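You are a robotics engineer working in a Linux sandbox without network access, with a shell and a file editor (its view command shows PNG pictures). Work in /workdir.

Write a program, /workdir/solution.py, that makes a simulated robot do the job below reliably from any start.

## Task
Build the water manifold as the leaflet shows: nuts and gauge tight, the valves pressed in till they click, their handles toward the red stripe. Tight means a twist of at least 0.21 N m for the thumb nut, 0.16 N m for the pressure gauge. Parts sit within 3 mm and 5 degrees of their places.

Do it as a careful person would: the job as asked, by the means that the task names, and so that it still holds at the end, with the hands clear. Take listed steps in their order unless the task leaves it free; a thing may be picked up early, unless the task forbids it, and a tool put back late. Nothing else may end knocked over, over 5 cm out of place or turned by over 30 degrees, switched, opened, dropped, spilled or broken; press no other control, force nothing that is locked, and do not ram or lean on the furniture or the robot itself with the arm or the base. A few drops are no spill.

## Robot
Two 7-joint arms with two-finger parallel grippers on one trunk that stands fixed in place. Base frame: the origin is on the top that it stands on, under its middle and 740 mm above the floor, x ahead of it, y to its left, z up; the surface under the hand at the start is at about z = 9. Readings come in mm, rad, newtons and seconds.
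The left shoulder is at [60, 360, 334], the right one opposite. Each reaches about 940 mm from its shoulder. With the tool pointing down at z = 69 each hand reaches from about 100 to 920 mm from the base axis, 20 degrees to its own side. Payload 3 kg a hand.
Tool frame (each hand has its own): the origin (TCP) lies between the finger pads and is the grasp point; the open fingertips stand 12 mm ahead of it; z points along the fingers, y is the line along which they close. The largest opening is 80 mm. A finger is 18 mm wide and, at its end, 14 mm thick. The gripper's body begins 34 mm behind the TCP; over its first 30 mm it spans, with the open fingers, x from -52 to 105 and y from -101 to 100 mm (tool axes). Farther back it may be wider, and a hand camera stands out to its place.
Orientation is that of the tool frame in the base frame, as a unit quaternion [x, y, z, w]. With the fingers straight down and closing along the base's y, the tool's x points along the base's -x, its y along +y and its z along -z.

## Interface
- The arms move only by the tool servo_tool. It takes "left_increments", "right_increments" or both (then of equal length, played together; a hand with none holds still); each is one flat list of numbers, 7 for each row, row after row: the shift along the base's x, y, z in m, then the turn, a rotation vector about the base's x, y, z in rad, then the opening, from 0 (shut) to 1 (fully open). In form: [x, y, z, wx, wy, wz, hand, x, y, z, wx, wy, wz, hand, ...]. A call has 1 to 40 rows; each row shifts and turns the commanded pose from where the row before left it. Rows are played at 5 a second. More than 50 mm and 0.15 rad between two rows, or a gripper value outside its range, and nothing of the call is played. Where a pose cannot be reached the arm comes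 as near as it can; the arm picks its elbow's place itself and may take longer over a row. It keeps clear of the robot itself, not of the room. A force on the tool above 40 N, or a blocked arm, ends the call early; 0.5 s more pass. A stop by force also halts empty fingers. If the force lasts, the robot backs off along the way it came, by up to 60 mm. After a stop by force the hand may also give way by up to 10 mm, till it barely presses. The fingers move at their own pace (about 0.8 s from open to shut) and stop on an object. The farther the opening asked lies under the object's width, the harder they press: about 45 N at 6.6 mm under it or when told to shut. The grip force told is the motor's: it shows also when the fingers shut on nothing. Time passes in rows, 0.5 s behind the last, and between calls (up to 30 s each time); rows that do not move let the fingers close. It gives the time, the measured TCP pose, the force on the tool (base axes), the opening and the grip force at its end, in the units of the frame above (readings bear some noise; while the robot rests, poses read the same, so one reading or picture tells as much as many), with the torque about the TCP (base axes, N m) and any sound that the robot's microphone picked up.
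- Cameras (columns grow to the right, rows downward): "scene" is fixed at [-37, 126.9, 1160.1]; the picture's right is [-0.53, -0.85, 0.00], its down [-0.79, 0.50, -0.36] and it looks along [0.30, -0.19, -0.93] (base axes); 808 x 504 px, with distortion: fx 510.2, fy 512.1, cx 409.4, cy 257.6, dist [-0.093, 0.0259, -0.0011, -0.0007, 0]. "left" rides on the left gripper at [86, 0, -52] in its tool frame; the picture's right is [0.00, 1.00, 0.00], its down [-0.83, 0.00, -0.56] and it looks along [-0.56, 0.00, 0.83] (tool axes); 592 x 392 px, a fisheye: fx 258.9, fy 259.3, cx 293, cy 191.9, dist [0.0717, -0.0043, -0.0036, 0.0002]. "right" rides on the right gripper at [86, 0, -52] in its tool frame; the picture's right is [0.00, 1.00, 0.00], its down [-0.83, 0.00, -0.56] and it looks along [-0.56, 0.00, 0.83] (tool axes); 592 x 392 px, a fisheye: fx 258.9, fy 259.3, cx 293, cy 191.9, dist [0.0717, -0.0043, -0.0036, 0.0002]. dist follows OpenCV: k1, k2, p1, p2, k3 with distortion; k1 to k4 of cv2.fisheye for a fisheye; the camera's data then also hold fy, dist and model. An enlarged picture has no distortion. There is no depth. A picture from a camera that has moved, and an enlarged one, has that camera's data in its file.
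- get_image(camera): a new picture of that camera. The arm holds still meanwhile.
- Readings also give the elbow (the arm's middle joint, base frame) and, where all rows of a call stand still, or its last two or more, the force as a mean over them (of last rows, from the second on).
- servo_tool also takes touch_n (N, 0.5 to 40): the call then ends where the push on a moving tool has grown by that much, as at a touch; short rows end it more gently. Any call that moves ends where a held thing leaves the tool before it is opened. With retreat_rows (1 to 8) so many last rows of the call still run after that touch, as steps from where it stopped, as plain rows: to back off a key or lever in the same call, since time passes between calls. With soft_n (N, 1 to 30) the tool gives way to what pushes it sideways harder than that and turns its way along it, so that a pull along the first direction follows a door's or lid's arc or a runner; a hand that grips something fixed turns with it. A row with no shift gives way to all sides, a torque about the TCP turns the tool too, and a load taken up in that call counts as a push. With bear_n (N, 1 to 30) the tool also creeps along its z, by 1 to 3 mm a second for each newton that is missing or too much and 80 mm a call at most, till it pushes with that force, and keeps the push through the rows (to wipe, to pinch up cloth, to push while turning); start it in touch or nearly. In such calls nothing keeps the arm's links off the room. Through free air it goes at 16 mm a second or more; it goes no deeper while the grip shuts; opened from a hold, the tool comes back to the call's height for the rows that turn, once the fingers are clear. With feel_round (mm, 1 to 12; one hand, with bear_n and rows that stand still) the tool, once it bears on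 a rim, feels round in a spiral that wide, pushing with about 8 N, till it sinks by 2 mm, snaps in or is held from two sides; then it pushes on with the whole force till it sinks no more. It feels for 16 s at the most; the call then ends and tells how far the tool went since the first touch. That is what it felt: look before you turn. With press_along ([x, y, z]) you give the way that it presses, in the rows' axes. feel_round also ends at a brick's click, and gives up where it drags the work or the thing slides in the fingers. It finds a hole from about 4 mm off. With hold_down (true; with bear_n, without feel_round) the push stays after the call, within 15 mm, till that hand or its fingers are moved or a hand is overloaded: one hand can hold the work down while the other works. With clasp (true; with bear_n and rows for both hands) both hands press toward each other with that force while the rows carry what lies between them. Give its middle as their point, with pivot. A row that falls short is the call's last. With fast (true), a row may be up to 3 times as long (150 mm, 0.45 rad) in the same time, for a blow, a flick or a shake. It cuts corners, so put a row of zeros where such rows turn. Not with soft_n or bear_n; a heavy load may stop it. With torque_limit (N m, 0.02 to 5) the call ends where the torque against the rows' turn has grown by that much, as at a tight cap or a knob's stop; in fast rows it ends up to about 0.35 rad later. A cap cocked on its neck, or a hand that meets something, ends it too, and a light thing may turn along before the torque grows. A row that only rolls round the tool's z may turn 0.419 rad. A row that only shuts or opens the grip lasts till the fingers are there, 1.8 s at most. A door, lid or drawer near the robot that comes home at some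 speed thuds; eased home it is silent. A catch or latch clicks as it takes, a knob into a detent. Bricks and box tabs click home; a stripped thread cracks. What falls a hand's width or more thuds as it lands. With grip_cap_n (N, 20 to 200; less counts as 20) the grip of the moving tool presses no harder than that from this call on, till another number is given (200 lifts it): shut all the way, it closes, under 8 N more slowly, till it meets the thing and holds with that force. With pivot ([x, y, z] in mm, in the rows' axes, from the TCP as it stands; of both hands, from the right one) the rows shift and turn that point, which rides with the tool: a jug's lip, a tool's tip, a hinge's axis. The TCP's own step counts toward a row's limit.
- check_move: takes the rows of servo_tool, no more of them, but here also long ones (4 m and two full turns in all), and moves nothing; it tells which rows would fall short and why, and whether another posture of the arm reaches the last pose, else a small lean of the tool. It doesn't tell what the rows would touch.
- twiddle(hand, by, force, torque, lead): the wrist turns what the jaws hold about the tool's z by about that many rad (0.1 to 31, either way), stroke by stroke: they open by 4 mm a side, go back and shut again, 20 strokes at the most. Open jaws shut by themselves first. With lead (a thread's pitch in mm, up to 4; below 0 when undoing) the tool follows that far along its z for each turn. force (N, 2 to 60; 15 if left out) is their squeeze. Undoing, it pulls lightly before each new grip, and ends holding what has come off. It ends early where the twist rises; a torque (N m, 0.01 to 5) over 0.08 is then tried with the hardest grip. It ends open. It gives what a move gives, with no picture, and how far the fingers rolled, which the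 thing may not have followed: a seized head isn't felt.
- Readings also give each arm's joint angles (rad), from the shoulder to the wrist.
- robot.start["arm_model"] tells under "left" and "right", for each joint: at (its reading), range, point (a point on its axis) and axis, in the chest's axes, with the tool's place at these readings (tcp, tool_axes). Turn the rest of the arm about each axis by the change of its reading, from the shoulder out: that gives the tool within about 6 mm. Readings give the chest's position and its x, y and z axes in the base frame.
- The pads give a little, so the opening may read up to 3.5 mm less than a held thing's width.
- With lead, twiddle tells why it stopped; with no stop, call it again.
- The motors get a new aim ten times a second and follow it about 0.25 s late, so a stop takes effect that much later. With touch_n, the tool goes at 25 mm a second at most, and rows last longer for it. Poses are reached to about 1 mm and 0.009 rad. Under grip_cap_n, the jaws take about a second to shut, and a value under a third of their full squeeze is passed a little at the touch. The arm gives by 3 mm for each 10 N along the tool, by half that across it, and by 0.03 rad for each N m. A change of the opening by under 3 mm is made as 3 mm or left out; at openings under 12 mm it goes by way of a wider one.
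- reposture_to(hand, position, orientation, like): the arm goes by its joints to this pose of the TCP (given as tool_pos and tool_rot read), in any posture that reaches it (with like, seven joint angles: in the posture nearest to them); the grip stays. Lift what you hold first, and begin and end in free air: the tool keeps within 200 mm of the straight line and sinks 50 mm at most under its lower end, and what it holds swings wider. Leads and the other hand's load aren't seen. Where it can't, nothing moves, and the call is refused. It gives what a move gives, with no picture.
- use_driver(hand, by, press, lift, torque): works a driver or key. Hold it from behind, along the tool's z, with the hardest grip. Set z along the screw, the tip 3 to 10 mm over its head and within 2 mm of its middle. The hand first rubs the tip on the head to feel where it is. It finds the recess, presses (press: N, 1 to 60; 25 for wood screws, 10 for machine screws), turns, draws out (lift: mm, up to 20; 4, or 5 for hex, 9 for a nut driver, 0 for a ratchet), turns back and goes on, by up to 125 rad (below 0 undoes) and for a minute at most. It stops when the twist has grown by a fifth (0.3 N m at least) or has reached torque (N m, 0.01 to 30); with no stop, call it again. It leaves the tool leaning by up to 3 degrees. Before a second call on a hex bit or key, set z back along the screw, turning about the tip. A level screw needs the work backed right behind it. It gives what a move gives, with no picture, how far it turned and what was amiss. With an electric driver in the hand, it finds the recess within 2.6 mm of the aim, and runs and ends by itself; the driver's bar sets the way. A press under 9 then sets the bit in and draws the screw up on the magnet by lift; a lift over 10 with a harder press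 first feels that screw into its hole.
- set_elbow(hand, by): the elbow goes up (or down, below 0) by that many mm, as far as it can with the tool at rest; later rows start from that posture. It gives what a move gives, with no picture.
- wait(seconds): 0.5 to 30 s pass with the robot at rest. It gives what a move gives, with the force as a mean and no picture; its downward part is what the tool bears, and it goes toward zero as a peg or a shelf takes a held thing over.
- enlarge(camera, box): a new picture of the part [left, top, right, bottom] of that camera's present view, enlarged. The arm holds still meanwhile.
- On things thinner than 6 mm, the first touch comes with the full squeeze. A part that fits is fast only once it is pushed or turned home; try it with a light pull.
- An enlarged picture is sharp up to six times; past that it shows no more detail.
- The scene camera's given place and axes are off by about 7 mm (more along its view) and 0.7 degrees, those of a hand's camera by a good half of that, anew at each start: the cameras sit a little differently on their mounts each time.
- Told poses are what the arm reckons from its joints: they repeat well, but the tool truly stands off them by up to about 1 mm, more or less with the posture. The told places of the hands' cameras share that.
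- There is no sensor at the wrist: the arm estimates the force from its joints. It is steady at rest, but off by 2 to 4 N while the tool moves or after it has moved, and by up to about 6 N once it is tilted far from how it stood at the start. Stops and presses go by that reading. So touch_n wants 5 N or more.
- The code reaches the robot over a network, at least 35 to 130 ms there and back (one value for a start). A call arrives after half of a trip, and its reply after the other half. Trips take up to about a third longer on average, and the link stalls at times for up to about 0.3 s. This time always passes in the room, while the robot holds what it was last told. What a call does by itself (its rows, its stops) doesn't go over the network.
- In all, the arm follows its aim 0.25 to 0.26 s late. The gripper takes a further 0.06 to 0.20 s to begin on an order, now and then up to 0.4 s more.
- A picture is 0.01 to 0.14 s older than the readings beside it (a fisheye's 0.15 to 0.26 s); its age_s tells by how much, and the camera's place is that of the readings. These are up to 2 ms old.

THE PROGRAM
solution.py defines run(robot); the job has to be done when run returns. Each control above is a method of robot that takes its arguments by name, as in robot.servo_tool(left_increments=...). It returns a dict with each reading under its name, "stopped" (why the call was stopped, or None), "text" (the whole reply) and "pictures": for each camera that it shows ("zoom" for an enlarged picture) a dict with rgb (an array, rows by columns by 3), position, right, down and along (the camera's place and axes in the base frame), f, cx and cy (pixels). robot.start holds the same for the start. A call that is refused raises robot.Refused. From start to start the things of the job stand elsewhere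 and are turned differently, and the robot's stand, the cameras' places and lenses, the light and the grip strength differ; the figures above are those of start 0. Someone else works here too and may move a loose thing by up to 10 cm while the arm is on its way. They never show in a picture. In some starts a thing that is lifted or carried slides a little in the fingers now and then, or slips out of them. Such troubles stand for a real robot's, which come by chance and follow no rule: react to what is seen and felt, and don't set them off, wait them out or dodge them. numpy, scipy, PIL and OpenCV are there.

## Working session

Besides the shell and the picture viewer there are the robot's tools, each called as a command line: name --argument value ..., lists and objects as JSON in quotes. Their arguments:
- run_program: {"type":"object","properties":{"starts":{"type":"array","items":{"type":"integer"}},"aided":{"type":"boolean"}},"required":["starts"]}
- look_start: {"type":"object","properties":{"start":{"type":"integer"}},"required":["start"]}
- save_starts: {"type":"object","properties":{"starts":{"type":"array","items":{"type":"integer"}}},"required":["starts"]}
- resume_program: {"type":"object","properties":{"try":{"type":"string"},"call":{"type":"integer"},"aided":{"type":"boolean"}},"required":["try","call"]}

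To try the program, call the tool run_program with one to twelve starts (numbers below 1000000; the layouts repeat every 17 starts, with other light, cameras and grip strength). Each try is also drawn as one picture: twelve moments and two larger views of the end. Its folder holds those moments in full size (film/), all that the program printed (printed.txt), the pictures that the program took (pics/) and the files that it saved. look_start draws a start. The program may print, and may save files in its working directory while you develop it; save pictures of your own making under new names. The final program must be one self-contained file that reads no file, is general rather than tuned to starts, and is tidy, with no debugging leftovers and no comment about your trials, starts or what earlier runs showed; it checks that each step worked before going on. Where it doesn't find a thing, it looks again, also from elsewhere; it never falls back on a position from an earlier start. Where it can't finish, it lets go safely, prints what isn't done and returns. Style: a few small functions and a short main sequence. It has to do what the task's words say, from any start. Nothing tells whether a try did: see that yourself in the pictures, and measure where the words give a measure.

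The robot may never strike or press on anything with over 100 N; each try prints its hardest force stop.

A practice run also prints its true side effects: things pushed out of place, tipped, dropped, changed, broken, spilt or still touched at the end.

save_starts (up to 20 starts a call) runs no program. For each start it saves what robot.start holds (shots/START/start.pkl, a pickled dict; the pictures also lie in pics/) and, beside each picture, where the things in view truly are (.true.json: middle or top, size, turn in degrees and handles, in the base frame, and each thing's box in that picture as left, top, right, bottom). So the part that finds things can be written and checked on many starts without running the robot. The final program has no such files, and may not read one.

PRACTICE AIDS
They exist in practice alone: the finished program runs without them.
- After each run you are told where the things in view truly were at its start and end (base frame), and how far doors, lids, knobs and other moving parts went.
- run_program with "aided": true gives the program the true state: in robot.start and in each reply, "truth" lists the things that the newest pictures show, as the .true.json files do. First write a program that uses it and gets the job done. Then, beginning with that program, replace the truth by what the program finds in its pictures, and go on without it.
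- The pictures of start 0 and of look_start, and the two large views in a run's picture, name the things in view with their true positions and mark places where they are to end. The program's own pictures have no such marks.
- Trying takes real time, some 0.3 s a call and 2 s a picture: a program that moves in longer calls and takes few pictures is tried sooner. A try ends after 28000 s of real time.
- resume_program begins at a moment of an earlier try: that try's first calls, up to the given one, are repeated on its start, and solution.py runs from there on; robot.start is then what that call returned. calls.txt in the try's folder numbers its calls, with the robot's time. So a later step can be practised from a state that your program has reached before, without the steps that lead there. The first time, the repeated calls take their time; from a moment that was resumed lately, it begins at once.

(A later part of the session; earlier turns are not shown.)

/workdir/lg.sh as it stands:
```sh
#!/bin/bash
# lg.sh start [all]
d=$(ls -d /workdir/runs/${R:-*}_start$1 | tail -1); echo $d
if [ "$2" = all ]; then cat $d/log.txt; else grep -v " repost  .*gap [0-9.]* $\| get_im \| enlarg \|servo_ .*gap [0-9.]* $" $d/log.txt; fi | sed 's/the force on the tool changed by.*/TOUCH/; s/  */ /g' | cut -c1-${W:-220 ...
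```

```bash
cd /workdir && cat src/see.py src/view.py src/shapes.py; cat hv.py devlog.py
```

```text
# ---------------------------------------------------------------- recognising things

COLOURS = ["red", "blue", "brass", "pale", "dark", "brown", "bore", "print"]
SHOWS_AS = {"grey": "pale", "steel": "pale", "chrome": "pale"}
SIGHTS = np.array([(math.cos(2.4 * k) * math.sqrt(1 - z * z), math.sin(2.4 * k) * math.sqrt(1 - z * z), z)
                   for k, z in enumerate(np.linspace(1, -1, 160))])


def covered(view, things):
    """For each colour the pixels where the things show it, or show something that is no part of the job."""
    height, width = view.rgb.shape[:2]
    pixels = np.stack(np.meshgrid(np.arange(1, width + 2, 3), np.arange(1, height + 2, 3)), -1)
    met = first_hit(things, view.T[:3, 3], view.rays(pixels).reshape(-1, 3))[1]
    masks = np.zeros((len(met), len(COLOURS)), np.uint8)
    for solid in set(met) - {None}:
        colour = SHOWS_AS.get(solid.colour, solid.colour)
        masks[met == solid] = [colour in (None, "print", c) or (c == "print" and colour != "wood") for c in COLOURS]
    masks = ndimage.maximum_filter(masks.reshape(*pixels.shape[:2], -1), (3, 3, 1))
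    return masks.repeat(3, 0).repeat(3, 1)[:height, :width] > 0


def colour_maps(view):
    """For each colour how much each pixel speaks for it (1) or against it (-1)."""
    red, green, blue = np.moveaxis(np.log(view.soft), 2, 0)
    tones = np.dstack([(red + green + blue) / 3, red - green, green - blue])
    lit = tones[tones[..., 0] > np.median(tones[..., 0]) - 0.3]
    wood = np.median(lit[lit[:, 2] > np.percentile(lit[:, 2], 97) - 0.13], 0)
    light, redness, yellowness = np.moveaxis(tones - wood, 2, 0)
    is_red, is_blue = (redness - 0.3) / 0.15, (-redness - yellowness - 0.55) / 0.15
    plain = np.minimum((-yellowness - 0.085) / 0.04, np.minimum(-is_red, -is_blue))
    maps = dict(red=is_red, blue=is_blue, brass=(yellowness - 0.2) / 0.1, bore=(-light - 0.6) / 0.2,
                pale=np.minimum(plain, (light + 0.5) / 0.1), dark=np.minimum(plain + 0.5, (-light - 0.25) / 0.1),
                brown=np.minimum((redness - light / 3 - 0.1) / 0.05, -plain), print=np.max([plain, is_red, is_blue], 0))
    in_circle = view.rays(np.stack(np.meshgrid(*map(np.arange, light.shape[::-1])), -1)) @ view.T[:3, 2] > 0.45
    return np.dstack([maps[c] for c in COLOURS]).clip(-1, 1) * in_circle[..., None]


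class Looks:
    """How a shape looks from all sides: points on it with their colours, and a rim of points beside it."""

    def __init__(self, shape, step):
        corners = np.vstack([solid.points for solid in shape])
        self.shape, self.centre = shape, (corners.min(0) + corners.max(0)) / 2
        self.radius = norm(corners - self.centre, axis=1).max()
        main = max(shape, key=lambda solid: solid.hull.volume)
        self.colour, self.heart = SHOWS_AS.get(main.colour, main.colour), main.centre
        self.corners, self.step = corners[ConvexHull(corners).vertices], step

    @functools.cache
    def seen_from(self, k):
        across = unit(np.cross(SIGHTS[k], (0.31, 0.73, 0.61)))
        steps = np.arange(-self.radius - self.step, self.radius + 2 * self.step, self.step)
        grid = self.centre + steps[:, None, None] * across + steps[:, None] * np.cross(SIGHTS[k], across)
        start = grid.reshape(-1, 3) + 2 * self.radius * SIGHTS[k]
        depth, met = first_hit([(self.shape, np.eye(4))], start, np.tile(-SIGHTS[k], (len(start), 1)))
        on = np.isfinite(depth)
        depth = ndimage.minimum_filter(depth.reshape(grid.shape[:2]), 3).ravel().clip(np.where(on, depth, 0))
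        rim = np.isfinite(depth) & ~on
        points = np.vstack([start[i] - depth[i, None] * SIGHTS[k] for i in (on, rim)])
        colours = [solid.colour for solid in met[on]] + [self.colour] * rim.sum()
        weights = [0.2 if solid.colour in ("steel", "chrome") else 1 for solid in met[on]] + [-0.7] * rim.sum()
        return points, np.array([COLOURS.index(SHOWS_AS.get(c, c)) for c in colours]), np.array(weights)

    def match(self, views, poses):
        """For each pose the evidence for it and how much could have been seen, both in whole sights."""
        evidence, seen = np.zeros((2, len(poses)))
        usual = np.abs(self.seen_from(0)[2]).sum()
        for view in views:
            eyes = np.einsum("ni,nij->nj", view.T[:3, 3] - poses[:, :3, 3], poses[:, :3, :3]) - self.centre
            sights, middles = (eyes @ SIGHTS.T).argmax(1), poses[:, :3, :3] @ self.centre + poses[:, :3, 3]
            worth = np.clip((330 + self.radius ** 2 / 200 - norm((middles - view.T[:3, 3])[:, :2], axis=1)) / 120, 0, 1)
            for k in np.unique(sights[worth > 0]):
                (points, colours, weights), i = self.seen_from(int(k)), (sights == k) & (worth > 0)
                pixels = view.project(points @ poses[i, :3, :3].swapaxes(1, 2) + poses[i, None, :3, 3])
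                column, row = np.moveaxis(np.rint(pixels).astype(int), 2, 0)
                inside = view.inside(pixels, 0)
                values = view.maps[row * inside, column * inside, colours] * inside
                evidence[i] += values @ weights * worth[i] / usual
                seen[i] += (values != 0) @ np.abs(weights) * worth[i] / usual
        return evidence, seen

    def share(self, views, T):
        """The evidence for a pose as a share of what could be seen."""
        evidence, seen = self.match(views, T[None])
        return evidence[0] / max(seen[0], 0.5)

    def distinct(self, views, poses, count):
        """The best matching poses that differ from one another."""
        poses, kept = poses[np.argsort(-self.match(views, poses)[0])], []
        marks = np.array([[*solid.centre, 1] for solid in self.shape] + [[*self.corners[0], 1]] * (len(self.shape) == 1)) @ poses.swapaxes(1, 2)
        while len(poses) and len(kept) < count:
            kept.append(poses[0])
            differs = norm(marks - marks[0], axis=2).max(1) > 8
            poses, marks = poses[differs], marks[differs]
        return np.array(kept)

    def moved(self, poses, steps):
        """The poses after shifts (mm) and turns (in 1/50 rad) about the shape's middle."""
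        result = np.array(poses)
        result[..., :3, :3] = Rotation.from_rotvec(steps[..., 3:] / 50).as_matrix() @ poses[..., :3, :3]
        result[..., :3, 3] += (poses - result)[..., :3, :3] @ self.centre + steps[..., :3]
        return result

    def climb(self, views, poses, slack):
        """Improve the match of each pose by small random steps along a few of its own axes."""
        rng, count = np.random.default_rng(0), len(poses)
        spread = np.repeat([8 + self.radius / 6, min(20, 800 / self.radius)], 3)
        for reach in np.geomspace(1, 0.1, 12):
            steps = rng.normal(size=(count, 24, 6)) * spread * reach * (rng.random((count, 24, 6)) < 0.35)
            steps = (steps.reshape(count, 48, 3) @ poses[:, :3, :3].swapaxes(1, 2)).reshape(-1, 6) @ slack.T
            steps[::24] = 0
            trials = self.moved(np.repeat(poses, 24, 0), steps)
            poses = trials[24 * np.arange(count) + self.match(views, trials)[0].reshape(count, 24).argmax(1)]
        return poses

    def fit(self, views, T, others, slack, reaches=(4, 2, 1.2)):
        """The pose near T whose outline fits the edges in the pictures, and the share of the outline that does."""
        def misfits(x):
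            return np.concatenate([misfit(view, found, self.moved(T, slack @ x)) for view, found in zip(views, edges)])

        x = np.zeros(6)
        for reach in reaches:
            edges = [find_edges(view, self.shape, self.moved(T, slack @ x), others + view.robot, reach, min(self.step / 3, 3))
                     for view in views]
            weights = np.concatenate([found[3] for found in edges])
            if len(weights) < 12:
                return T, 0.0
            x = robust_fit(misfits, x, weights, reach)
        return self.moved(T, slack @ x), float(np.mean(weights * (np.abs(misfits(x)) < reaches[-1] / 2)))


def robust_fit(misfits, x, weights, reach):
    """The small x that makes the weighted misfits least, heeding little those that are far off."""
    for _ in range(3):
        heed = np.sqrt(weights / (1 + (misfits(x) * 3 / reach) ** 2))
        x = least_squares(lambda x: np.concatenate([misfits(x) * heed, 0.1 * x]), x, method="lm", max_nfev=8 * len(x)).x
    return x


def slack_along(T, shares):
    """How freely (0 to 1) a pose may shift along and turn about the axes of T."""
    return np.kron(np.eye(2), T[:3, :3]) * shares


FREE, LEVEL = np.eye(6), np.diag([1, 1, .004, .002, .002, 1])


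# ---------------------------------------------------------------- pictures

TONES = {"red": (162, 52, 47), "blue": (57, 92, 137), "brass": (182, 142, 57), "pale": (207, 200, 192),
         "dark": (67, 65, 64), "brown": (132, 102, 72), "bore": (32, 32, 34), "print": (200, 195, 188),
         "grey": (142, 142, 138), "wood": (202, 177, 132), "steel": (150, 130, 100)}


class View:
    """One picture with the pose of its camera."""

    def __init__(self, picture, mount=np.eye(4)):
        axes = np.array([picture["right"], picture["down"], picture["along"]]).T
        self.told = pose(picture["position"], Rotation.from_matrix(axes).as_matrix())
        self.T = self.told @ mount
        self.rgb = picture["rgb"]
        self.soft = cv2.GaussianBlur(self.rgb.astype(np.float32), (0, 0), 0.8) + 12
        self.f = np.array([picture["f"], picture.get("fy", picture["f"])])
        self.centre = np.array([picture["cx"], picture["cy"]])
        self.dist = picture["dist"] if picture.get("model") == "fisheye" else None

    def bend(self, angle):
        """Image radius, in focal lengths, of a ray this far off the axis."""
        if self.dist is None:
            return np.tan(np.minimum(angle, 1.5))
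        return angle * np.polyval([*self.dist[::-1], 1], np.minimum(angle, 1.5) ** 2)

    def project(self, points, camera=None):
        p = apply(inv(self.T if camera is None else camera), points)
        r = np.hypot(p[..., 0], p[..., 1]) + 1e-9
        return self.centre + self.f * p[..., :2] * (self.bend(np.arctan2(r, p[..., 2])) / r)[..., None]

    def rays(self, pixels):
        q = (np.asarray(pixels, float) - self.centre) / self.f
        angles = np.linspace(0, 1.5, 1500)
        angle = np.interp(norm(q, axis=-1), self.bend(angles), angles)[..., None]
        return np.concatenate([unit(q) * np.sin(angle), np.cos(angle)], -1) @ self.T[:3, :3].T

    def on_level(self, pixels, z):
        rays = self.rays(pixels)
        return self.T[:3, 3] + rays * ((z - self.T[2, 3]) / rays[..., 2:])

    def inside(self, pixels, margin=2):
        return ((pixels > margin) & (pixels < np.array(self.rgb.shape[1::-1]) - margin - 1)).all(-1)

    def sample(self, image, pixels):
        return cv2.remap(image, pixels.astype(np.float32), None, cv2.INTER_LINEAR, borderMode=cv2.BORDER_REPLICATE)


def first_hit(things, eye, rays):
    """The depth and the solid that each ray meets first; eye is one point, or one for each ray."""
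    depth, met = np.full(len(rays), np.inf), np.full(len(rays), None)
    for solids, T in things:
        origins, ways = np.broadcast_arrays(apply(inv(T), eye), rays @ T[:3, :3])
        for solid in solids:
            towards = solid.centre - origins
            i = np.flatnonzero((towards ** 2).sum(1) - (towards * ways).sum(1) ** 2 < solid.radius ** 2)
            if len(i):
                entry = solid.entry(origins[i], ways[i])
                nearer = entry < depth[i]
                depth[i[nearer]], met[i[nearer]] = entry[nearer], solid
    return depth, met


def visible_outline(view, shape, T, others, step):
    """Outline points that nothing hides, their outward directions, and how the colour changes there (nan: unknown)."""
    eye, things = view.T[:3, 3], [(shape, T), *others]
    rims = [(solid, *solid.outline(apply(inv(T), eye), step)) for solid in shape if solid.colour != "steel"]
    points, out = (np.vstack([rim[k] for rim in rims]) for k in (1, 2))
    owner, depth = np.concatenate([[rim[0]] * len(rim[1]) for rim in rims]), norm(apply(T, points) - eye, axis=1)
    (near, on), (next_to, beside) = (first_hit(things, eye, unit(apply(T, points + side * out) - eye)) for side in (-0.2, 1))
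    own, shown, other = (np.array([solid and solid.colour or "" for solid in solids]) for solids in (owner, on, beside))
    keep = (view.inside(view.project(apply(T, points)), 4) & ((on == owner) | (near > depth - 1) & (shown == own))
            & (next_to > depth + np.where(other == "", 25, -8)) & (own != other))
    change = np.subtract(*(np.log([TONES.get(c, (np.nan,) * 3) for c in colours[keep]]).reshape(-1, 3) for colours in (own, other)))
    return points[keep], out[keep], unit(change - 0.7 * change.mean(1, keepdims=True))


def find_edges(view, shape, T, others, reach, step):
    """For each outline point the nearby place in the picture where its colour ends."""
    points, out, change = visible_outline(view, shape, T, others, step)
    if not len(points):
        return points, np.zeros((0, 2)), np.zeros((0, 2)), np.zeros(0)
    pixels = view.project(apply(T, points))
    per_mm = view.project(apply(T, points + out)) - pixels
    scale = norm(per_mm, axis=1)
    n = int(np.clip(reach * np.median(scale), 3, 40)) + 3
    offsets = np.arange(-n, n + 1)
    lines = view.sample(view.soft, pixels[:, None] + offsets[None, :, None] * unit(per_mm)[:, None])
    slopes = np.gradient(np.log(lines), axis=1)
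    fall = np.where(np.isnan(change[:, :1]), norm(slopes - 0.7 * slopes.mean(2, keepdims=True), axis=2),
                    -np.einsum("ijk,ik->ij", slopes, change))
    best = (fall * (1 - 0.5 * (offsets / n) ** 2))[:, 3:-3].argmax(1) + 3
    rows, about = np.arange(len(best))[:, None], best[:, None] + np.arange(-3, 4)
    steps = np.abs(np.diff(lines[rows, about], axis=1)).sum(2) ** 2 + 1e-6
    place = offsets[best] + steps @ np.arange(-2.5, 3) / steps.sum(1)
    a, b, c = fall[rows, about[:, 2:5]].T
    weight = np.clip((b - 0.006) / 0.02, 0, 1) * (b >= np.maximum(a, c))
    return points, pixels + place[:, None] * unit(per_mm), per_mm / scale[:, None] ** 2, weight


def misfit(view, edges, T, camera=None):
    """How far (mm) each outline point lies from the edge that was found for it."""
    points, pixels, normal, _ = edges
    return ((view.project(apply(T, points), camera) - pixels) * normal).sum(1)


def gaps(shape, poses, things, far=60.0):
    """The room (mm, at most far) between a shape at each of its poses and the things."""
    poses = np.asarray(poses).reshape(-1, 4, 4)
    room, centres, radii = np.full(len(poses), float(far)), np.array([a.centre for a in shape]), [a.radius for a in shape]
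    for solids, T in things:
        M = inv(T) @ poses
        places = centres @ M[:, :3, :3].swapaxes(1, 2) + M[:, None, :3, 3]
        for b in solids:
            close = b.height(places).max(-1) - radii < room[:, None]
            for k in np.flatnonzero(close.any(0)):
                a, near = shape[k], close[:, k]
                R, t = M[near, :3, :3], M[near, None, :3, 3]
                split = np.maximum(b.height(a.points @ R.swapaxes(1, 2) + t).min(1).max(1),
                                   a.height((b.points - t) @ R).min(1).max(1))
                room[near] = np.minimum(room[near], split)
    return room


@functools.cache
def hand_shape(gap, back=0):
    """Fingers, body, camera and wrist in the tool frame, with the space they pass as they draw back that far."""
    profile = [(9, 0, 12), (9, 14, 12), (9, 14, -2), (11, 0, -34), (11, 27, -34)]
    shape = [Solid(None, [(sx * x, sy * (gap / 2 + y), z) for x, y, z in profile for sx in (1, -1)]) for sy in (1, -1)]
    shape += [mirrored([(17, 98, -34), (21, 102, -42), (24, 102, -160), (44, 20, -160)], (1, -1)),
              mirrored([(20, 15, -104), (70, 15, -62), (92, 15, -48), (103, 15, -48), (114, 15, -72), (94, 15, -90)]),
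              box(None, (-53, -20), (-19, 19), (-100, -45), 1), rod(None, 100, (-260, -108), sides=12)]
    return [Solid(None, np.vstack([solid.points, solid.points - back * Z])) for solid in shape]


def bar_shape(colour):
    shape = [box(colour, (-14.6, 14.6), (-160, 159.5), (0.2, 29.7), 0.6),
             rod("brass", 26.2, (159.5, 167.5), (15, 0), 1), rod("brass", 20.6, (167.5, 185.2), (15, 0), 1, 0.7)]
    shape += [box(colour, (-18.5, 18.5), (y - 3, y + 3), (0.2, 30.8), 0.4) for y in (-118.7, 118.7)]
    for y in PORTS:
        shape += [rod(colour, 28, (29.7, 45), (0, y), bevel=0.5), rod("bore", 15.9, (44.9, 45.05), (0, y))]
    if colour == "blue":
        shape += [rod("brass", 24.6, (29.7, 45.3), (0, GAUGE_PORT), bevel=0.5),
                  rod("bore", 12.2, (45.2, 45.35), (0, GAUGE_PORT))]
    return shape


def valve_shape(colour):
    return [rod("brass", 15.3, (0, 14.7), bevel=1), rod("brass", 24.5, (14.7, 19)),
            box(colour, (-11.7, 11.7), (-11.7, 11.7), (19, 50.5), 1.2), rod(colour, 22, (50.5, 66.8), bevel=1),
            rod("pale", 18, (66.8, 67)), rod(colour, 10, (67, 67.05)), rod("brass", 8.5, (11.7, 18), (0, 35), 0),
            box("pale", (18, 23.8), (-5.3, 5.3), (20, 54.6), 0.8)]


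def plate_shape():
    """x runs from the red stripe to the blue one, y toward the inlets."""
    shape = [box("grey", (-103, 103), (-190, 190), (0, 18)),
             box("blue", (70.2, 91.8), (-19.8, 109.8), (18, 18.1)), box("red", (-91.8, -70.2), (-19.8, 109.8), (18, 18.1))]
    for y in STUDS:
        span = (y - 11.8, y + 11.8)
        shape += [box("dark", x, span, (18, top), 0.6) for x, top in
                  [((-69.8, 69.8), 26.2), ((-29.1, 29.1), 43.7), ((61, 69.7), 43.7), ((-69.7, -61), 43.7)]]
        shape.append(rod("pale", 8.2, (43.7, 79.5), (0, y), bevel=1))
    return shape


LENS = [Solid(None, [(86, y, -52) for y in (-15, 15)] + [(x, y, z) for x, z in ((80, -26), (60, -42)) for y in (-20, 20)])]
STUDS, PORTS, GAUGE_PORT = (135.0, -135.0), (91.8, 35.8, -20.2), -83.3
PLATE = plate_shape()
STRAP = [box("pale", (-67.8, 67.8), (-12, 12), (16.8, 16.9)), box("pale", (-61.8, 61.8), (-12, 12), (8.8, 8.9)),
         box("steel", (-67.8, 67.8), (-12, 12), (8.9, 16.8)), rod("bore", 9.4, (8.75, 16.95)),
         box("steel", (61.8, 67.8), (-12, 12), (0, 8.9)), box("steel", (-67.8, -61.8), (-12, 12), (0, 8.9))]
NUT = [rod("brass", 17, (0, 7)), rod("dark", 31.3, (7, 18.9), bevel=0.3)]
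GAUGE = [rod("brass", 11.5, (0, 8)), rod("brass", 20, (8, 19.5)), rod("pale", 49, (19.5, 19.6)),
         rod("chrome", 50, (19.6, 41.7)), rod("pale", 49.4, (41.7, 41.8))]
BLOCK = [box("brown", (-108, 108), (-108, 108), (0, 20))]
LEAFLET = [Solid("print", [(x, y, z) for x, z in [(0, 0), (134, 265), (193, 0)] for y in (-210, 210)])]
TABLE = [box("wood", (-2000, 2000), (-2000, 2000), (-100, 0))]
WALLS = [box(None, (480, 900), (-2000, 2000), (0, 1500)), box(None, (-1000, 900), (-1200, -800), (0, 1500)),
         box(None, (140, 900), (-2000, 2000), (730, 1500))]
POLE = [rod(None, 104, (0, 90), sides=12), box(None, (-120, 72), (-36, 36), (90, 122)),
        box(None, (-200, 25), (-45, 45), (122, 1200))]
FOOT = [Solid(None, np.vstack([rod(None, 148, (0, 20), sides=16).points, rod(None, 120, (20, 140), sides=16).points])),
        mirrored([(-155, 70, 0), (-155, 70, 90), (-15, 96, 0), (-15, 96, 25), (-60, 96, 25), (0, 60, 140)]),
        rod(None, 120, (140, 390), sides=16)]
"""handle-side test on held valves and placed valves"""
from dev import *
NAMES={'red valve':'hot outlet valve','blue valve':'cold outlet valve'}
def shows(view,kind,T,others):
    """pixels where the body colour is expected/not expected"""
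    P=view.project(apply(T,kind.corners)); return P
def side(views,kind,T,others):
    tot=np.zeros(4)
    for v in views:
        P=v.project(np.vstack([apply(T@spin(Z,a*np.pi/2),kind.corners) for a in range(4)])); px=np.stack(np.meshgrid(*np.linspace(P.min(0),P.max(0),50).T),-1).reshape(-1,2); px=px[v.inside(px)]
        if not len(px): continue
        val=v.sample(colour_maps(v)[...,COLOURS.index(kind.colour)],px[None])[0]; rays=v.rays(px)
        M=[first_hit([(kind.shape,T@spin(Z,a*np.pi/2)),*others,*v.robot],v.T[:3,3],rays)[1] for a in range(4)]
        own=np.array([[s in kind.shape and s.colour==kind.colour for s in m] for m in M])
        tot+=(own*val).sum(1)/max(own.sum(1).max(),1)
    return tot
if __name__=='__main__':
  for d in sorted(glob.glob('/workdir/runs/026_*')):
    out=[]; last=None
    for k in range(nviews(d)):
        D=pickle.load(open(f'{d}/v{k:03d}.pkl','rb'))
        if D['load'] and 'valve' in D['load']:
            T=D['tool']@inv(D['hold'])
            if last is None or apart(last,D['hold'])[0]>5:
                v=lv(d,k); s=side([v],kinds()[D['load']],T,[]); out.append('%.2f'%(s[0]-s[2]))
            last=D['hold']
        elif not D['load'] and last is not None and k>0 and False: last=None
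    print(d[-7:],' '.join(out),flush=True)


# ==== dev
import pickle,time,os
np.set_printoptions(precision=2,suppress=True,linewidth=200)
_LOG=open('log.txt','w'); _N=[0]; _T0=time.time(); _VIEWS=[]; _TR=[]
def note(*a):
    print('  #',*a,file=_LOG,flush=True)
_call=Arm.call
def _logged(self,control,**k):
    try: r=_call(self,control,**k)
    except Trouble as e:
        print('REFUSED',self.name,e,file=_LOG,flush=True); raise
    _N[0]+=1
    if control not in('wait',):
        extra={a:b for a,b in k.items() if 'increments' not in a and a not in('position','orientation','like','hand','camera')}
        inc=k.get(self.name+'_increments')
        known=('time_s','left_','right_','chest','left ','right ','stops so far','truth')
        txt=' | '.join(l[:230] for l in r['text'].split('\n') if l and not l.startswith(known)) if control not in('get_image','enlarge') else len(_VIEWS)
        print(_N[0],'%.0fs/%.0f'%(self.readings['time_s'],time.time()-_T0),self.name[0].upper(),control[:6],extra or '',('d=%s'%(np.array(inc[:3])*len(inc)/7*1000)) if inc else '',self.T[:3,3],'F',self.read('contact_force'),'gap',self.gap,txt,file=_LOG,flush=True)
    return r
Arm.call=_logged
_look=Cell.look
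def _look2(self,arm,points=None):
    v=_look(self,arm,points); pic=list(arm.readings['pictures'].values())[0]
    _VIEWS.append(1)
    tr=arm.readings.get('truth'); _TR[:]=[tr]+_TR[:8]
    pickle.dump(dict(truth=tr,pic=pic,h=arm.name,mount=arm.mount,tool=v.tool,gap=arm.gap,q=[a.q for a in self.arms],gaps=[a.gap for a in self.arms],hold=arm.hold if arm.load else None,load=arm.load and arm.load.kind.name,
       plate=self.plate and self.plate.T,parts=[(p.kind.name,p.T,bool(p.step)) for p in self.parts]),open('v%03d.pkl'%(len(_VIEWS)-1),'wb'))
    return v
Cell.look=_look2
def save(cell,name):
    ix=lambda p:None if p is None else cell.parts.index(p)
    S=dict(n=_N[0],plate=cell.plate.T,fix=[T for _,T in cell.fixtures[4:]],parts=[(p.kind.name,p.T,bool(p.step)) for p in cell.parts],arms=[(a.mount,a.opening,ix(a.load),a.hold,a.camera) for a in cell.arms],start={k:v for k,v in cell.start.items()} if name=='s0' else None)
    pickle.dump(S,open(name+'.pkl','wb')); print('SAVED',name,'call',_N[0],file=_LOG,flush=True)
def restore(robot,path):
    S=pickle.load(open(path,'rb')); S['start']=pickle.load(open(os.path.dirname(path)+'/s0.pkl','rb'))['start']; now=robot.start; _N[0]=S['n']
    class R:
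        start=S['start']
        def __getattr__(s,k): return getattr(robot,k)
    cell=Cell(R()); cell.start=S['start']; cell.arms[0].readings.update(now)
    cell.plate=Part(Looks(PLATE,6),S['plate']); cell.unseen.clear()
    cell.fixtures+=[(PLATE,cell.plate.T),(WALLS,cell.plate.T),(BLOCK,S['fix'][0]),(LEAFLET,S['fix'][1])]
    for n,T,pl in S['parts']:
        cell.parts.append(Part(kinds()[n],T)); cell.parts[-1].step=pl
    for a,(m,o,l,h,c) in zip(cell.arms,S['arms']): a.mount,a.opening,a.load,a.hold=m,o,None if l is None else cell.parts[l],h
    return cell
def truth(cell,word):
    for t in cell.arms[0].readings.get('truth') or []:
        if word in str(t.get('name')): note('TRUTH',{k:v for k,v in t.items() if k not in ('box','boxes')})

_NAMES={'red bar':'hot water manifold','blue bar':'cold water manifold','red valve':'hot outlet valve','blue valve':'cold outlet valve','nut':'thumb nut','gauge':'pressure gauge','strap':'clamp strap'}
def err(cell,kind,T):
    c=apply(T,kind.centre); best=None
    for tr in _TR:
        ts=[t for t in tr or [] if t['name']==_NAMES[kind.name]]
        if ts:
            t=min(ts,key=lambda t:np.linalg.norm(c-t['centre']))
            if best is None or np.linalg.norm(c-t['centre'])<np.linalg.norm(c-best['centre'])-30: best=t
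    if best is None: return ''
    return 'ERR %s tilt %.0f/%s'%(np.round(c-best['centre'],1),np.degrees(np.arccos(np.clip(T[2,2],-1,1))),best.get('tilt'))
def final(cell):
        r=cell.arms[0].call('get_image',camera='scene'); tr=r.get('truth') or []
        for t in tr: note('END',t['name'],apply(inv(cell.plate.T),t['centre']).round(1),t['yaw'],t.get('tilt'))
_SW=[]; _swing=Arm.swing; _ARMS=[]
_cinit=Cell.__init__
def _cinit2(self,robot):
    _cinit(self,robot); _ARMS[:]=self.arms
Cell.__init__=_cinit2
def _swing2(self,q):
    o=_ARMS[self is _ARMS[0]]
    d=dict(arm=self.name,q0=self.q,q1=np.array(q),oq=o.q,gap=self.gap,ogap=o.gap,load=self.load and self.load.kind.name,hold=self.hold if self.load else None,n=_N[0],ok=False)
    try:
        r=_swing(self,q); d['ok']=r is not False; d['q2']=self.q; return r
    finally:
        _SW.append(d)
        with open('swings.pkl','ab') as f: pickle.dump(d,f)
Arm.swing=_swing2
def which(robot,run='022'):
    import glob
    for p in sorted(glob.glob(f'/workdir/runs/{run}_start*/s0.pkl')):
        S=pickle.load(open(p,'rb'))
        if np.allclose(S['start']['left_tool_pos'],robot.start['left_tool_pos']) and np.allclose(S['start']['right_tool_pos'],robot.start['right_tool_pos']): return p
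```

```bash
cd /workdir && cat src/geom.py dev.py; ls runs | tail -14
```

```text
import contextlib
import dataclasses
import functools
import itertools
import math
import re

import cv2
import numpy as np
from numpy.linalg import inv, norm
from scipy import ndimage
from scipy.optimize import least_squares
from scipy.spatial import ConvexHull
from scipy.spatial.transform import Rotation

# ---------------------------------------------------------------- poses (4x4, mm)

X, Y, Z = np.eye(3)


def pose(p=(0, 0, 0), turn=(0, 0, 0)):
    """Pose from a position and a rotation vector or matrix."""
    T = np.eye(4)
    turn = np.asarray(turn, float)
    T[:3, :3] = turn if turn.ndim == 2 else cv2.Rodrigues(turn.copy())[0]
    T[:3, 3] = p
    return T


def shift(x=0.0, y=0.0, z=0.0):
    return pose((x, y, z))


def spin(axis, angle):
    return pose(turn=np.asarray(axis) * angle)


def shifts(points):
    return np.eye(4) + np.pad(np.asarray(points, float)[:, :, None], ((0, 0), (0, 1), (3, 0)))


def apply(T, points):
    return np.asarray(points, float) @ T[:3, :3].T + T[:3, 3]


def rotvec(T):
    return Rotation.from_matrix(T[:3, :3]).as_rotvec()


def unit(v):
    return v / np.maximum(norm(v, axis=-1, keepdims=True), 1e-9)


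def heading(v):
    return math.atan2(v[1], v[0])


def apart(A, B):
    """Distance (mm) and angle (rad) between two poses."""
    return norm(A[:3, 3] - B[:3, 3]), norm(rotvec(inv(A) @ B))


# ---------------------------------------------------------------- shapes


class Solid:
    """A convex piece of a thing, of one colour."""

    def __init__(self, colour, points):
        self.colour, self.hull = colour, ConvexHull(points)
        self.points = self.hull.points[self.hull.vertices]
        self.planes = np.unique(self.hull.equations.round(4), axis=0)
        self.centre = self.points.mean(0)
        self.radius = norm(self.points - self.centre, axis=1).max()

    def height(self, points):
        """How far the points stand over each face."""
        return points @ self.planes[:, :3].T + self.planes[:, 3]

    def entry(self, eye, rays):
        """How far along each ray the solid begins (inf: missed)."""
        speed = rays @ self.planes[:, :3].T
        t = -self.height(eye) / np.where(np.abs(speed) < 1e-9, 1e-9, speed)
        near, far = np.where(speed < 0, t, 0).max(1), np.where(speed >= 0, t, np.inf).min(1)
        return np.where(near < far, near, np.inf)

    def outline(self, eye, step):
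        """Points on the outline as seen from eye, and the outward directions there."""
        front = self.hull.equations @ [*eye, 1] > 0
        face, corner = np.nonzero(front[:, None] & ~front[self.hull.neighbors])
        a, b = (self.hull.points[self.hull.simplices[face, (corner + k) % 3]] for k in (1, 2))
        out = np.cross(b - a, unit((a + b) / 2 - eye))
        lengths = norm(out, axis=1) + 1e-9
        ends = np.cumsum(lengths)
        s = np.arange(step / 2, lengths.sum(), step)
        i = np.searchsorted(ends, s)
        points = b[i] + (a - b)[i] * ((ends[i] - s) / lengths[i])[:, None]
        return points, unit(out[i]) * np.sign(((points - self.centre) * out[i]).sum(1, keepdims=True))


def box(colour, x, y, z, bevel=0.0):
    corners = np.array(list(itertools.product(x, y, z)), float)
    inward = np.sign(corners.mean(0) - corners) * bevel
    return Solid(colour, np.vstack([corners + inward * (1 - axis) for axis in np.eye(3)]))


def mirrored(points, sides=(1,)):
    """A plain solid from its corners on the +y side."""
    return Solid(None, [(sx * x, sy * y, z) for x, y, z in points for sx in sides for sy in (1, -1)])


def rod(colour, width, span, at=(0, 0), along=2, bevel=0.0, sides=28):
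    angles = np.arange(sides) * 2 * np.pi / sides
    rings = [(width / 2, span[0] + bevel), (width / 2, span[1] - bevel),
             (width / 2 - bevel, span[0]), (width / 2 - bevel, span[1])]
    points = [(at[0] + r * np.cos(a), at[1] + r * np.sin(a), h) for r, h in rings for a in angles]
    return Solid(colour, np.roll(points, along + 1, axis=1))
import pickle,sys,glob,json,os
for f in ['geom','shapes','view','see','kin','arm','move','find','plan','work','main']:
    if os.path.exists(f'/workdir/src/{f}.py'): exec(compile(open(f'/workdir/src/{f}.py').read(),f,'exec'))
from mont import mont
np.set_printoptions(precision=2,suppress=True,linewidth=160)
def ortho(view,T,xs,ys,res,grid=10):
    """rectified on plane z=0 of T; picture: x up, y left"""
    gx=np.arange(xs[1],xs[0],-res); gy=np.arange(ys[1],ys[0],-res)
    P=np.stack(np.broadcast_arrays(gx[:,None],gy[None,:],0.),-1)
    im=view.sample(view.rgb,view.project(apply(T,P)))[...,::-1].copy()
    if grid:
        o=im.copy()
        for x in np.arange(np.ceil(xs[0]/grid)*grid,xs[1],grid):
            r=int(round((xs[1]-x)/res)); cv2.line(o,(0,r),(im.shape[1],r),(0,255,0),1); cv2.putText(im,'%d'%x,(0,r),0,.35,(0,0,0))
        for y in np.arange(np.ceil(ys[0]/grid)*grid,ys[1],grid):
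            c=int(round((ys[1]-y)/res)); cv2.line(o,(c,0),(c,im.shape[0]),(0,255,0),1); cv2.putText(im,'%d'%y,(c-8,10),0,.3,(0,0,0))
        im=cv2.addWeighted(im,.8,o,.2,0)
    return im
def draw(view,things,others=(),step=1.5,scale=1,im=None):
    if im is None: im=cv2.resize(view.rgb[...,::-1].copy(),None,fx=scale,fy=scale,interpolation=cv2.INTER_CUBIC)
    for k,(shape,T) in enumerate(things):
        p,o,c=visible_outline(view,shape,T,[t for j,t in enumerate(things) if j!=k]+list(others),step)
        if len(p):
            for u in (view.project(apply(T,p))+.5)*scale-.5: cv2.circle(im,(int(u[0]*16),int(u[1]*16)),12,(0,255,0),-1,cv2.LINE_AA,4)
    return im
def loadpic(f):
    p=json.load(open(f[:-4]+'.json')); p['rgb']=cv2.imread(f)[...,::-1].copy(); return p
def note(*a): print("  #",*a)
def err(*a): return ""
def lastrun(s): return sorted(glob.glob(f'/workdir/runs/*_start{s}'))[-1]
_CELLS={}
class FakeRobot:
    class Refused(Exception):pass
    def __init__(s,st): s.start=st
def lv(run,k):
    """view k of a run, with .robot, .d (logged state), .things"""
    d=pickle.load(open(f'{run}/v{k:03d}.pkl','rb')); s=int(run.split('start')[-1])%17
    if s not in _CELLS: _CELLS[s]=Cell(FakeRobot(pickle.load(open(f'/workdir/shots/{s}/start.pkl','rb'))))
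    cell=_CELLS[s]; v=View(d['pic'],d['mount']); v.tool=d['tool']; v.d=d
    v.robot=[(hand_shape(round(d['gap']))[:3],d['tool'])]
    for a,q,g in zip(cell.arms,d['q'],d['gaps']):
        v.robot+=[(BALL,pose(p)) for p in a.chain.links(q[None])[0][:(7 if a.name==d['h'] else 10)]]
        if a.name!=d['h']: v.robot.append((hand_shape(round(g)),a.chain.forward(q[None])[0][0]))
    v.fixed=[(TABLE,np.eye(4)),(POLE,np.eye(4))]+[a.foot for a in cell.arms]+([(PLATE,d['plate']),(WALLS,d['plate'])] if d['plate'] is not None else [])
    v.parts=[(kinds()[n].shape,T) for n,T,p in d['parts'] if T is not None]
    return v
def wire(v,things,im=None,col=(0,255,0),step=2):
    im=v.rgb[...,::-1].copy() if im is None else np.ascontiguousarray(im)
    for solids,T in things:
        for s in solids:
            p,_=s.outline(apply(inv(T),v.T[:3,3]),step)
            for u in v.project(apply(T,p)):
                if abs(u).max()<2000: cv2.circle(im,(int(u[0]+.5),int(u[1]+.5)),0,col,-1)
    return im
def edgepic(v,shape,T,others=(),reach=1.5,step=2,im=None):
    if im is None: im=v.rgb[...,::-1].copy()
    e=find_edges(v,shape,T,list(others)+v.robot,reach,step)
    for p,w,m in zip(v.project(apply(T,e[0])),e[3],misfit(v,e,T)):
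        cv2.circle(im,(int(p[0]*16),int(p[1]*16)),10,(0,255,0) if w>.5 and abs(m)<reach/2 else (255,0,255),-1,cv2.LINE_AA,4)
    return im
def cell_at(run,k,sname='s0'):
    """Cell as at view k of a run"""
    S=pickle.load(open(f'{run}/s0.pkl','rb')); d=pickle.load(open(f'{run}/v{k:03d}.pkl','rb'))
    cell=Cell(FakeRobot(S['start'])); cell.plate=Part(Looks(PLATE,6),d['plate']); cell.unseen.clear()
    cell.fixtures+=[(PLATE,cell.plate.T),(WALLS,cell.plate.T),(BLOCK,S['fix'][0]),(LEAFLET,S['fix'][1])]
    for n,T,pl in d['parts']:
        cell.parts.append(Part(kinds()[n],T)); cell.parts[-1].step=pl; cell.parts[-1].tries=1
    for a,q,g,m in zip(cell.arms,d['q'],d['gaps'],S['arms']):
        setq(a,q,g); a.mount=m[0]
        if a.name==d['h'] and d['load']:
            c=[p for p in cell.parts if p.kind.name==d['load'] and not p.step]
            a.load=c[0] if len(c)==1 else cell.parts[d['li']] if 'li' in d else c[0]; a.hold=d['hold']; a.width=g
    return cell
def setq(a,q,g=None):
    T=a.chain.forward(np.array(q)[None])[0][0]
    a.readings.update({a.name+'_joint angles':list(q),a.name+'_tool_pos':list(T[:3,3]),a.name+'_tool_rot':list(Rotation.from_matrix(T[:3,:3]).as_quat())})
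    if g is not None: a.readings[a.name+'_finger_gap']=g
def nviews(run): return len(glob.glob(run+'/v*.pkl'))
def goals_of(cell,step):
    base=next((p for p in cell.parts if p.kind.name==step.base),cell.plate)
    return base.T@step.seat@kinds()[step.name].turns
def tname(cell,solids):
    for n in ('TABLE','POLE','PLATE','WALLS','BLOCK','LEAFLET','FOOT','BALL'):
        if solids is globals()[n]: return n
    return next((k.name for k in kinds().values() if k.shape is solids),'other')
def why(cell,shape,T,things,lim=4):
    out=[]
    for solids,U in things:
        for i,a in enumerate(shape):
            for j,b in enumerate(solids):
                g=gaps([a],T,[([b],U)])[0]
                if g<lim: out.append(f'h{i}-{tname(cell,solids)}{j}:{g:.1f}')
    return ' '.join(out)
def views_before(run,word):
    """index of the last view before each log line containing word"""
    k=None; out=[]
    for l in open(run+'/log.txt'):
        if ' get_im ' in l or ' enlarg ' in l: k=int(l.split()[-1])
        if word in l and k not in out: out.append(k)
    return out
LOGH=[]
025_start15
025_start4
026_start35
026_start36
026_start37
026_start39
026_start41
026_start42
026_start43
026_start44
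026_start45
026_start46
026_start47
026_start50
```

```bash
cd /workdir && R=026 W=200 ./lg.sh 43 | grep -n "TROUBLE\|pull\|SAVED\|REFUSED\|twiddl" | cut -c1-220; echo; R=026 W=200 ./lg.sh 39 | grep -n "TROUBLE\|sits\|again\|SAVED" | cut -c1-200
```

```text
19:SAVED s0 call 58
32:SAVED s1 call 92
37:REFUSED left reposture_to was refused: it found no way there; nothing moved
47:SAVED s2 call 134
61:REFUSED left reposture_to was refused: it found no way there; nothing moved
64:REFUSED left reposture_to was refused: it found no way there; nothing moved
69: # TROUBLE the strap has slid in the fingers
74:REFUSED left reposture_to was refused: it found no way there; nothing moved
77: # TROUBLE the strap has slid in the fingers
90:SAVED s3 call 256
102:SAVED s4 call 295
110:REFUSED left reposture_to was refused: it found no way there; nothing moved
118: # pull stopped in row 11 (left hand): TOUCH
119:331 706s/1046 L twiddl {'by': 28.0, 'lead': 1.35, 'torque': 0.33} [340. 445.1 83.3] F [ 1.6 -0.1 -0.4] gap 47.7 fingers rolled: 15.882 | strokes: 6
121:332 769s/1113 L twiddl {'by': 16.28100118613974, 'lead': 1.35, 'torque': 0.33} [339.9 445.2 81.1] F [ 1.2 1.4 -0.8] gap 47.7 fingers rolled: 15.708 | strokes: 6
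123:333 813s/1165 L twiddl {'by': 8.0, 'lead': 1.35, 'torque': 0.33} [340.1 444.9 79.4] F [1.9 1.3 1.3] gap 47.6 fingers rolled: 4.206 | strokes: 5 | stopped: the twist at the wrist rose to the torque ask
126:SAVED s5 call 340
139: # pull stopped in row 10 (right hand): TOUCH
141:374 939s/1298 R twiddl {'by': 28.0, 'lead': 1.35, 'torque': 0.33} [340.2 174.7 82.9] F [ 2.3 -1. 1.1] gap 47.7 fingers rolled: 16.581 | strokes: 6
143:375 1003s/1368 R twiddl {'by': 16.471787325048908, 'lead': 1.35, 'torque': 0.33} [340.4 175. 80.6] F [ 0.2 -0.6 1.7] gap 47.7 fingers rolled: 15.708 | strokes: 6
145:376 1038s/1411 R twiddl {'by': 8.0, 'lead': 1.35, 'torque': 0.33} [340.5 175.1 79.4] F [ 0.8 -0.6 1.8] gap 47.8 fingers rolled: 3.211 | strokes: 4 | stopped: the twist at the wrist rose to the torque 
148:SAVED s6 call 384
161: # pull None [ 0.4 -0.5 3.7]
162: # TROUBLE the gauge has not caught its thread
169: # pull None [-0.3 0.1 3.9]
170: # TROUBLE the gauge has not caught its thread
185: # pull stopped in row 11 (right hand): TOUCH
186:467 1301s/1818 R twiddl {'by': 17.35686600145992, 'lead': 1.35, 'torque': 0.27} [385.9 225.9 93.7] F [0.7 1.1 2.3] gap 74.0 fingers rolled: 15.743 | strokes: 7 | stopped: the twist at the wrist rose t
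189:SAVED s7 call 475
210:SAVED s8 call 532
233:SAVED s9 call 587
249:REFUSED left reposture_to was refused: it found no way there; nothing moved
263:SAVED s10 call 658
273: # TROUBLE the right arm has no free way
284: # TROUBLE no way was found
286: # TROUBLE no way was found
288: # TROUBLE no way was found
290: # TROUBLE no way was found
293:SAVED s11 call 780
314: # TROUBLE the red valve does not sit in its place
317:SAVED s12 call 857

19:SAVED s0 call 58
24: # TROUBLE the blue bar has been moved
40: # sits blue bar [ 0.48 -0.56 0.12] [ 0.04 -0.18 -0.14] q 0.63 ERR [-0.5 0.2 -0.3] tilt 0/0
41:SAVED s1 call 116
52: # sits red bar [-0.25 -0.42 -0.29] [ 0.04 -0.02 -0.14] q 0.56 ERR [-1.1 0.2 -0.8] tilt 0/0
53:SAVED s2 call 155
64: # sits strap [-0.79 -0.25 -0.75] [-0.14 0.41 0.93] q 0.72 ERR [-0.5 0.4 -1.2] tilt 0/0
65:SAVED s3 call 191
77: # sits strap [0.48 0.95 0.27] [ 0.12 0.22 -0.46] q 0.97 ERR [-0.7 0.5 -0.8] tilt 0/0
78:SAVED s4 call 230
103: # sits nut [-1.64 0.19 -1.03] [0.13 0.05 0.71] q 0.66 ERR [-1.4 0.7 -0.7] tilt 0/0
104:SAVED s5 call 275
129: # sits nut [2.52 1.69 0.49] [ 0.21 -0.07 0.57] q 0.59 ERR [0.3 2.2 0.2] tilt 0/0
130: # TROUBLE the nut does not sit in its place
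131: # again nut left 43 [ 0. 0. 15.5] [ 0. 0. -1.]
137: # sits nut [ 1.04 0.4 -0.36] [-0.04 0. -0.05] q 0.69 ERR [-1.2 1. -0.6] tilt 0/0
138:SAVED s6 call 346
157: # sits gauge [0.29 1.1 0.8 ] [-0.23 -0.05 0.17] q 0.54 ERR [-1.4 1.4 0.1] tilt 0/0
158:SAVED s7 call 390
178: # sits blue valve [0.57 0.81 0.99] [0.32 0.81 0.68] q 0.64 ERR [0.7 0.9 0.5] tilt 1/2
179:SAVED s8 call 443
184: # TROUBLE the blue valve lay in a tight spot
202: # sits blue valve [0.42 0.25 0.22] [-0.03 0.19 -1.42] q 0.76 ERR [-0.5 0.8 -0.5] tilt 0/1
203:SAVED s9 call 513
221: # sits blue valve [-1.49 2.19 2.05] [-0.7 -0.81 -2. ] q 0.62 ERR [-1.7 2.2 1.1] tilt 1/3
222: # TROUBLE the blue valve does not sit in its place
223: # again blue valve left 47 [ 6. 0. 44.] [ 0. 0. -1.]
224: # sits blue valve [0.03 1.01 0.98] [-0.7 -0.37 -1.13] q 0.60 ERR [-0.9 0.9 0.1] tilt 1/2
225:SAVED s10 call 588
247: # sits red valve [-0.09 0.99 0.07] [0.01 0.44 1.74] q 0.64 ERR [-0.8 1.1 -0.8] tilt 0/2
248:SAVED s11 call 642
268: # sits red valve [1.69 0.6 2.32] [0.01 0.74 0.21] q 0.76 ERR [0.5 0.9 1.3] tilt 1/2
269: # TROUBLE the red valve does not sit in its place
270: # again red valve left 35 [ 0. 0. 44.] [ 0. 0. -1.]
271: # sits red valve [0.49 0.14 0.63] [ 0.32 0.46 -0.7 ] q 0.72 ERR [-0.9 0.3 -0.4] tilt 1/2
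272:SAVED s12 call 710
293: # sits red valve [0.09 1.19 1.75] [-0.18 -0.69 3.04] q 0.57 ERR [-1.6 1.3 0.5] tilt 1/1
294: # TROUBLE the red valve does not sit in its place
295: # again red valve left 35 [ 0. 0. 44.] [ 0. 0. -1.]
296: # sits red valve [0.22 0.63 0.61] [ 0.32 -0.7 -1.68] q 0.75 ERR [-1.4 1. -0.7] tilt 1/1
```

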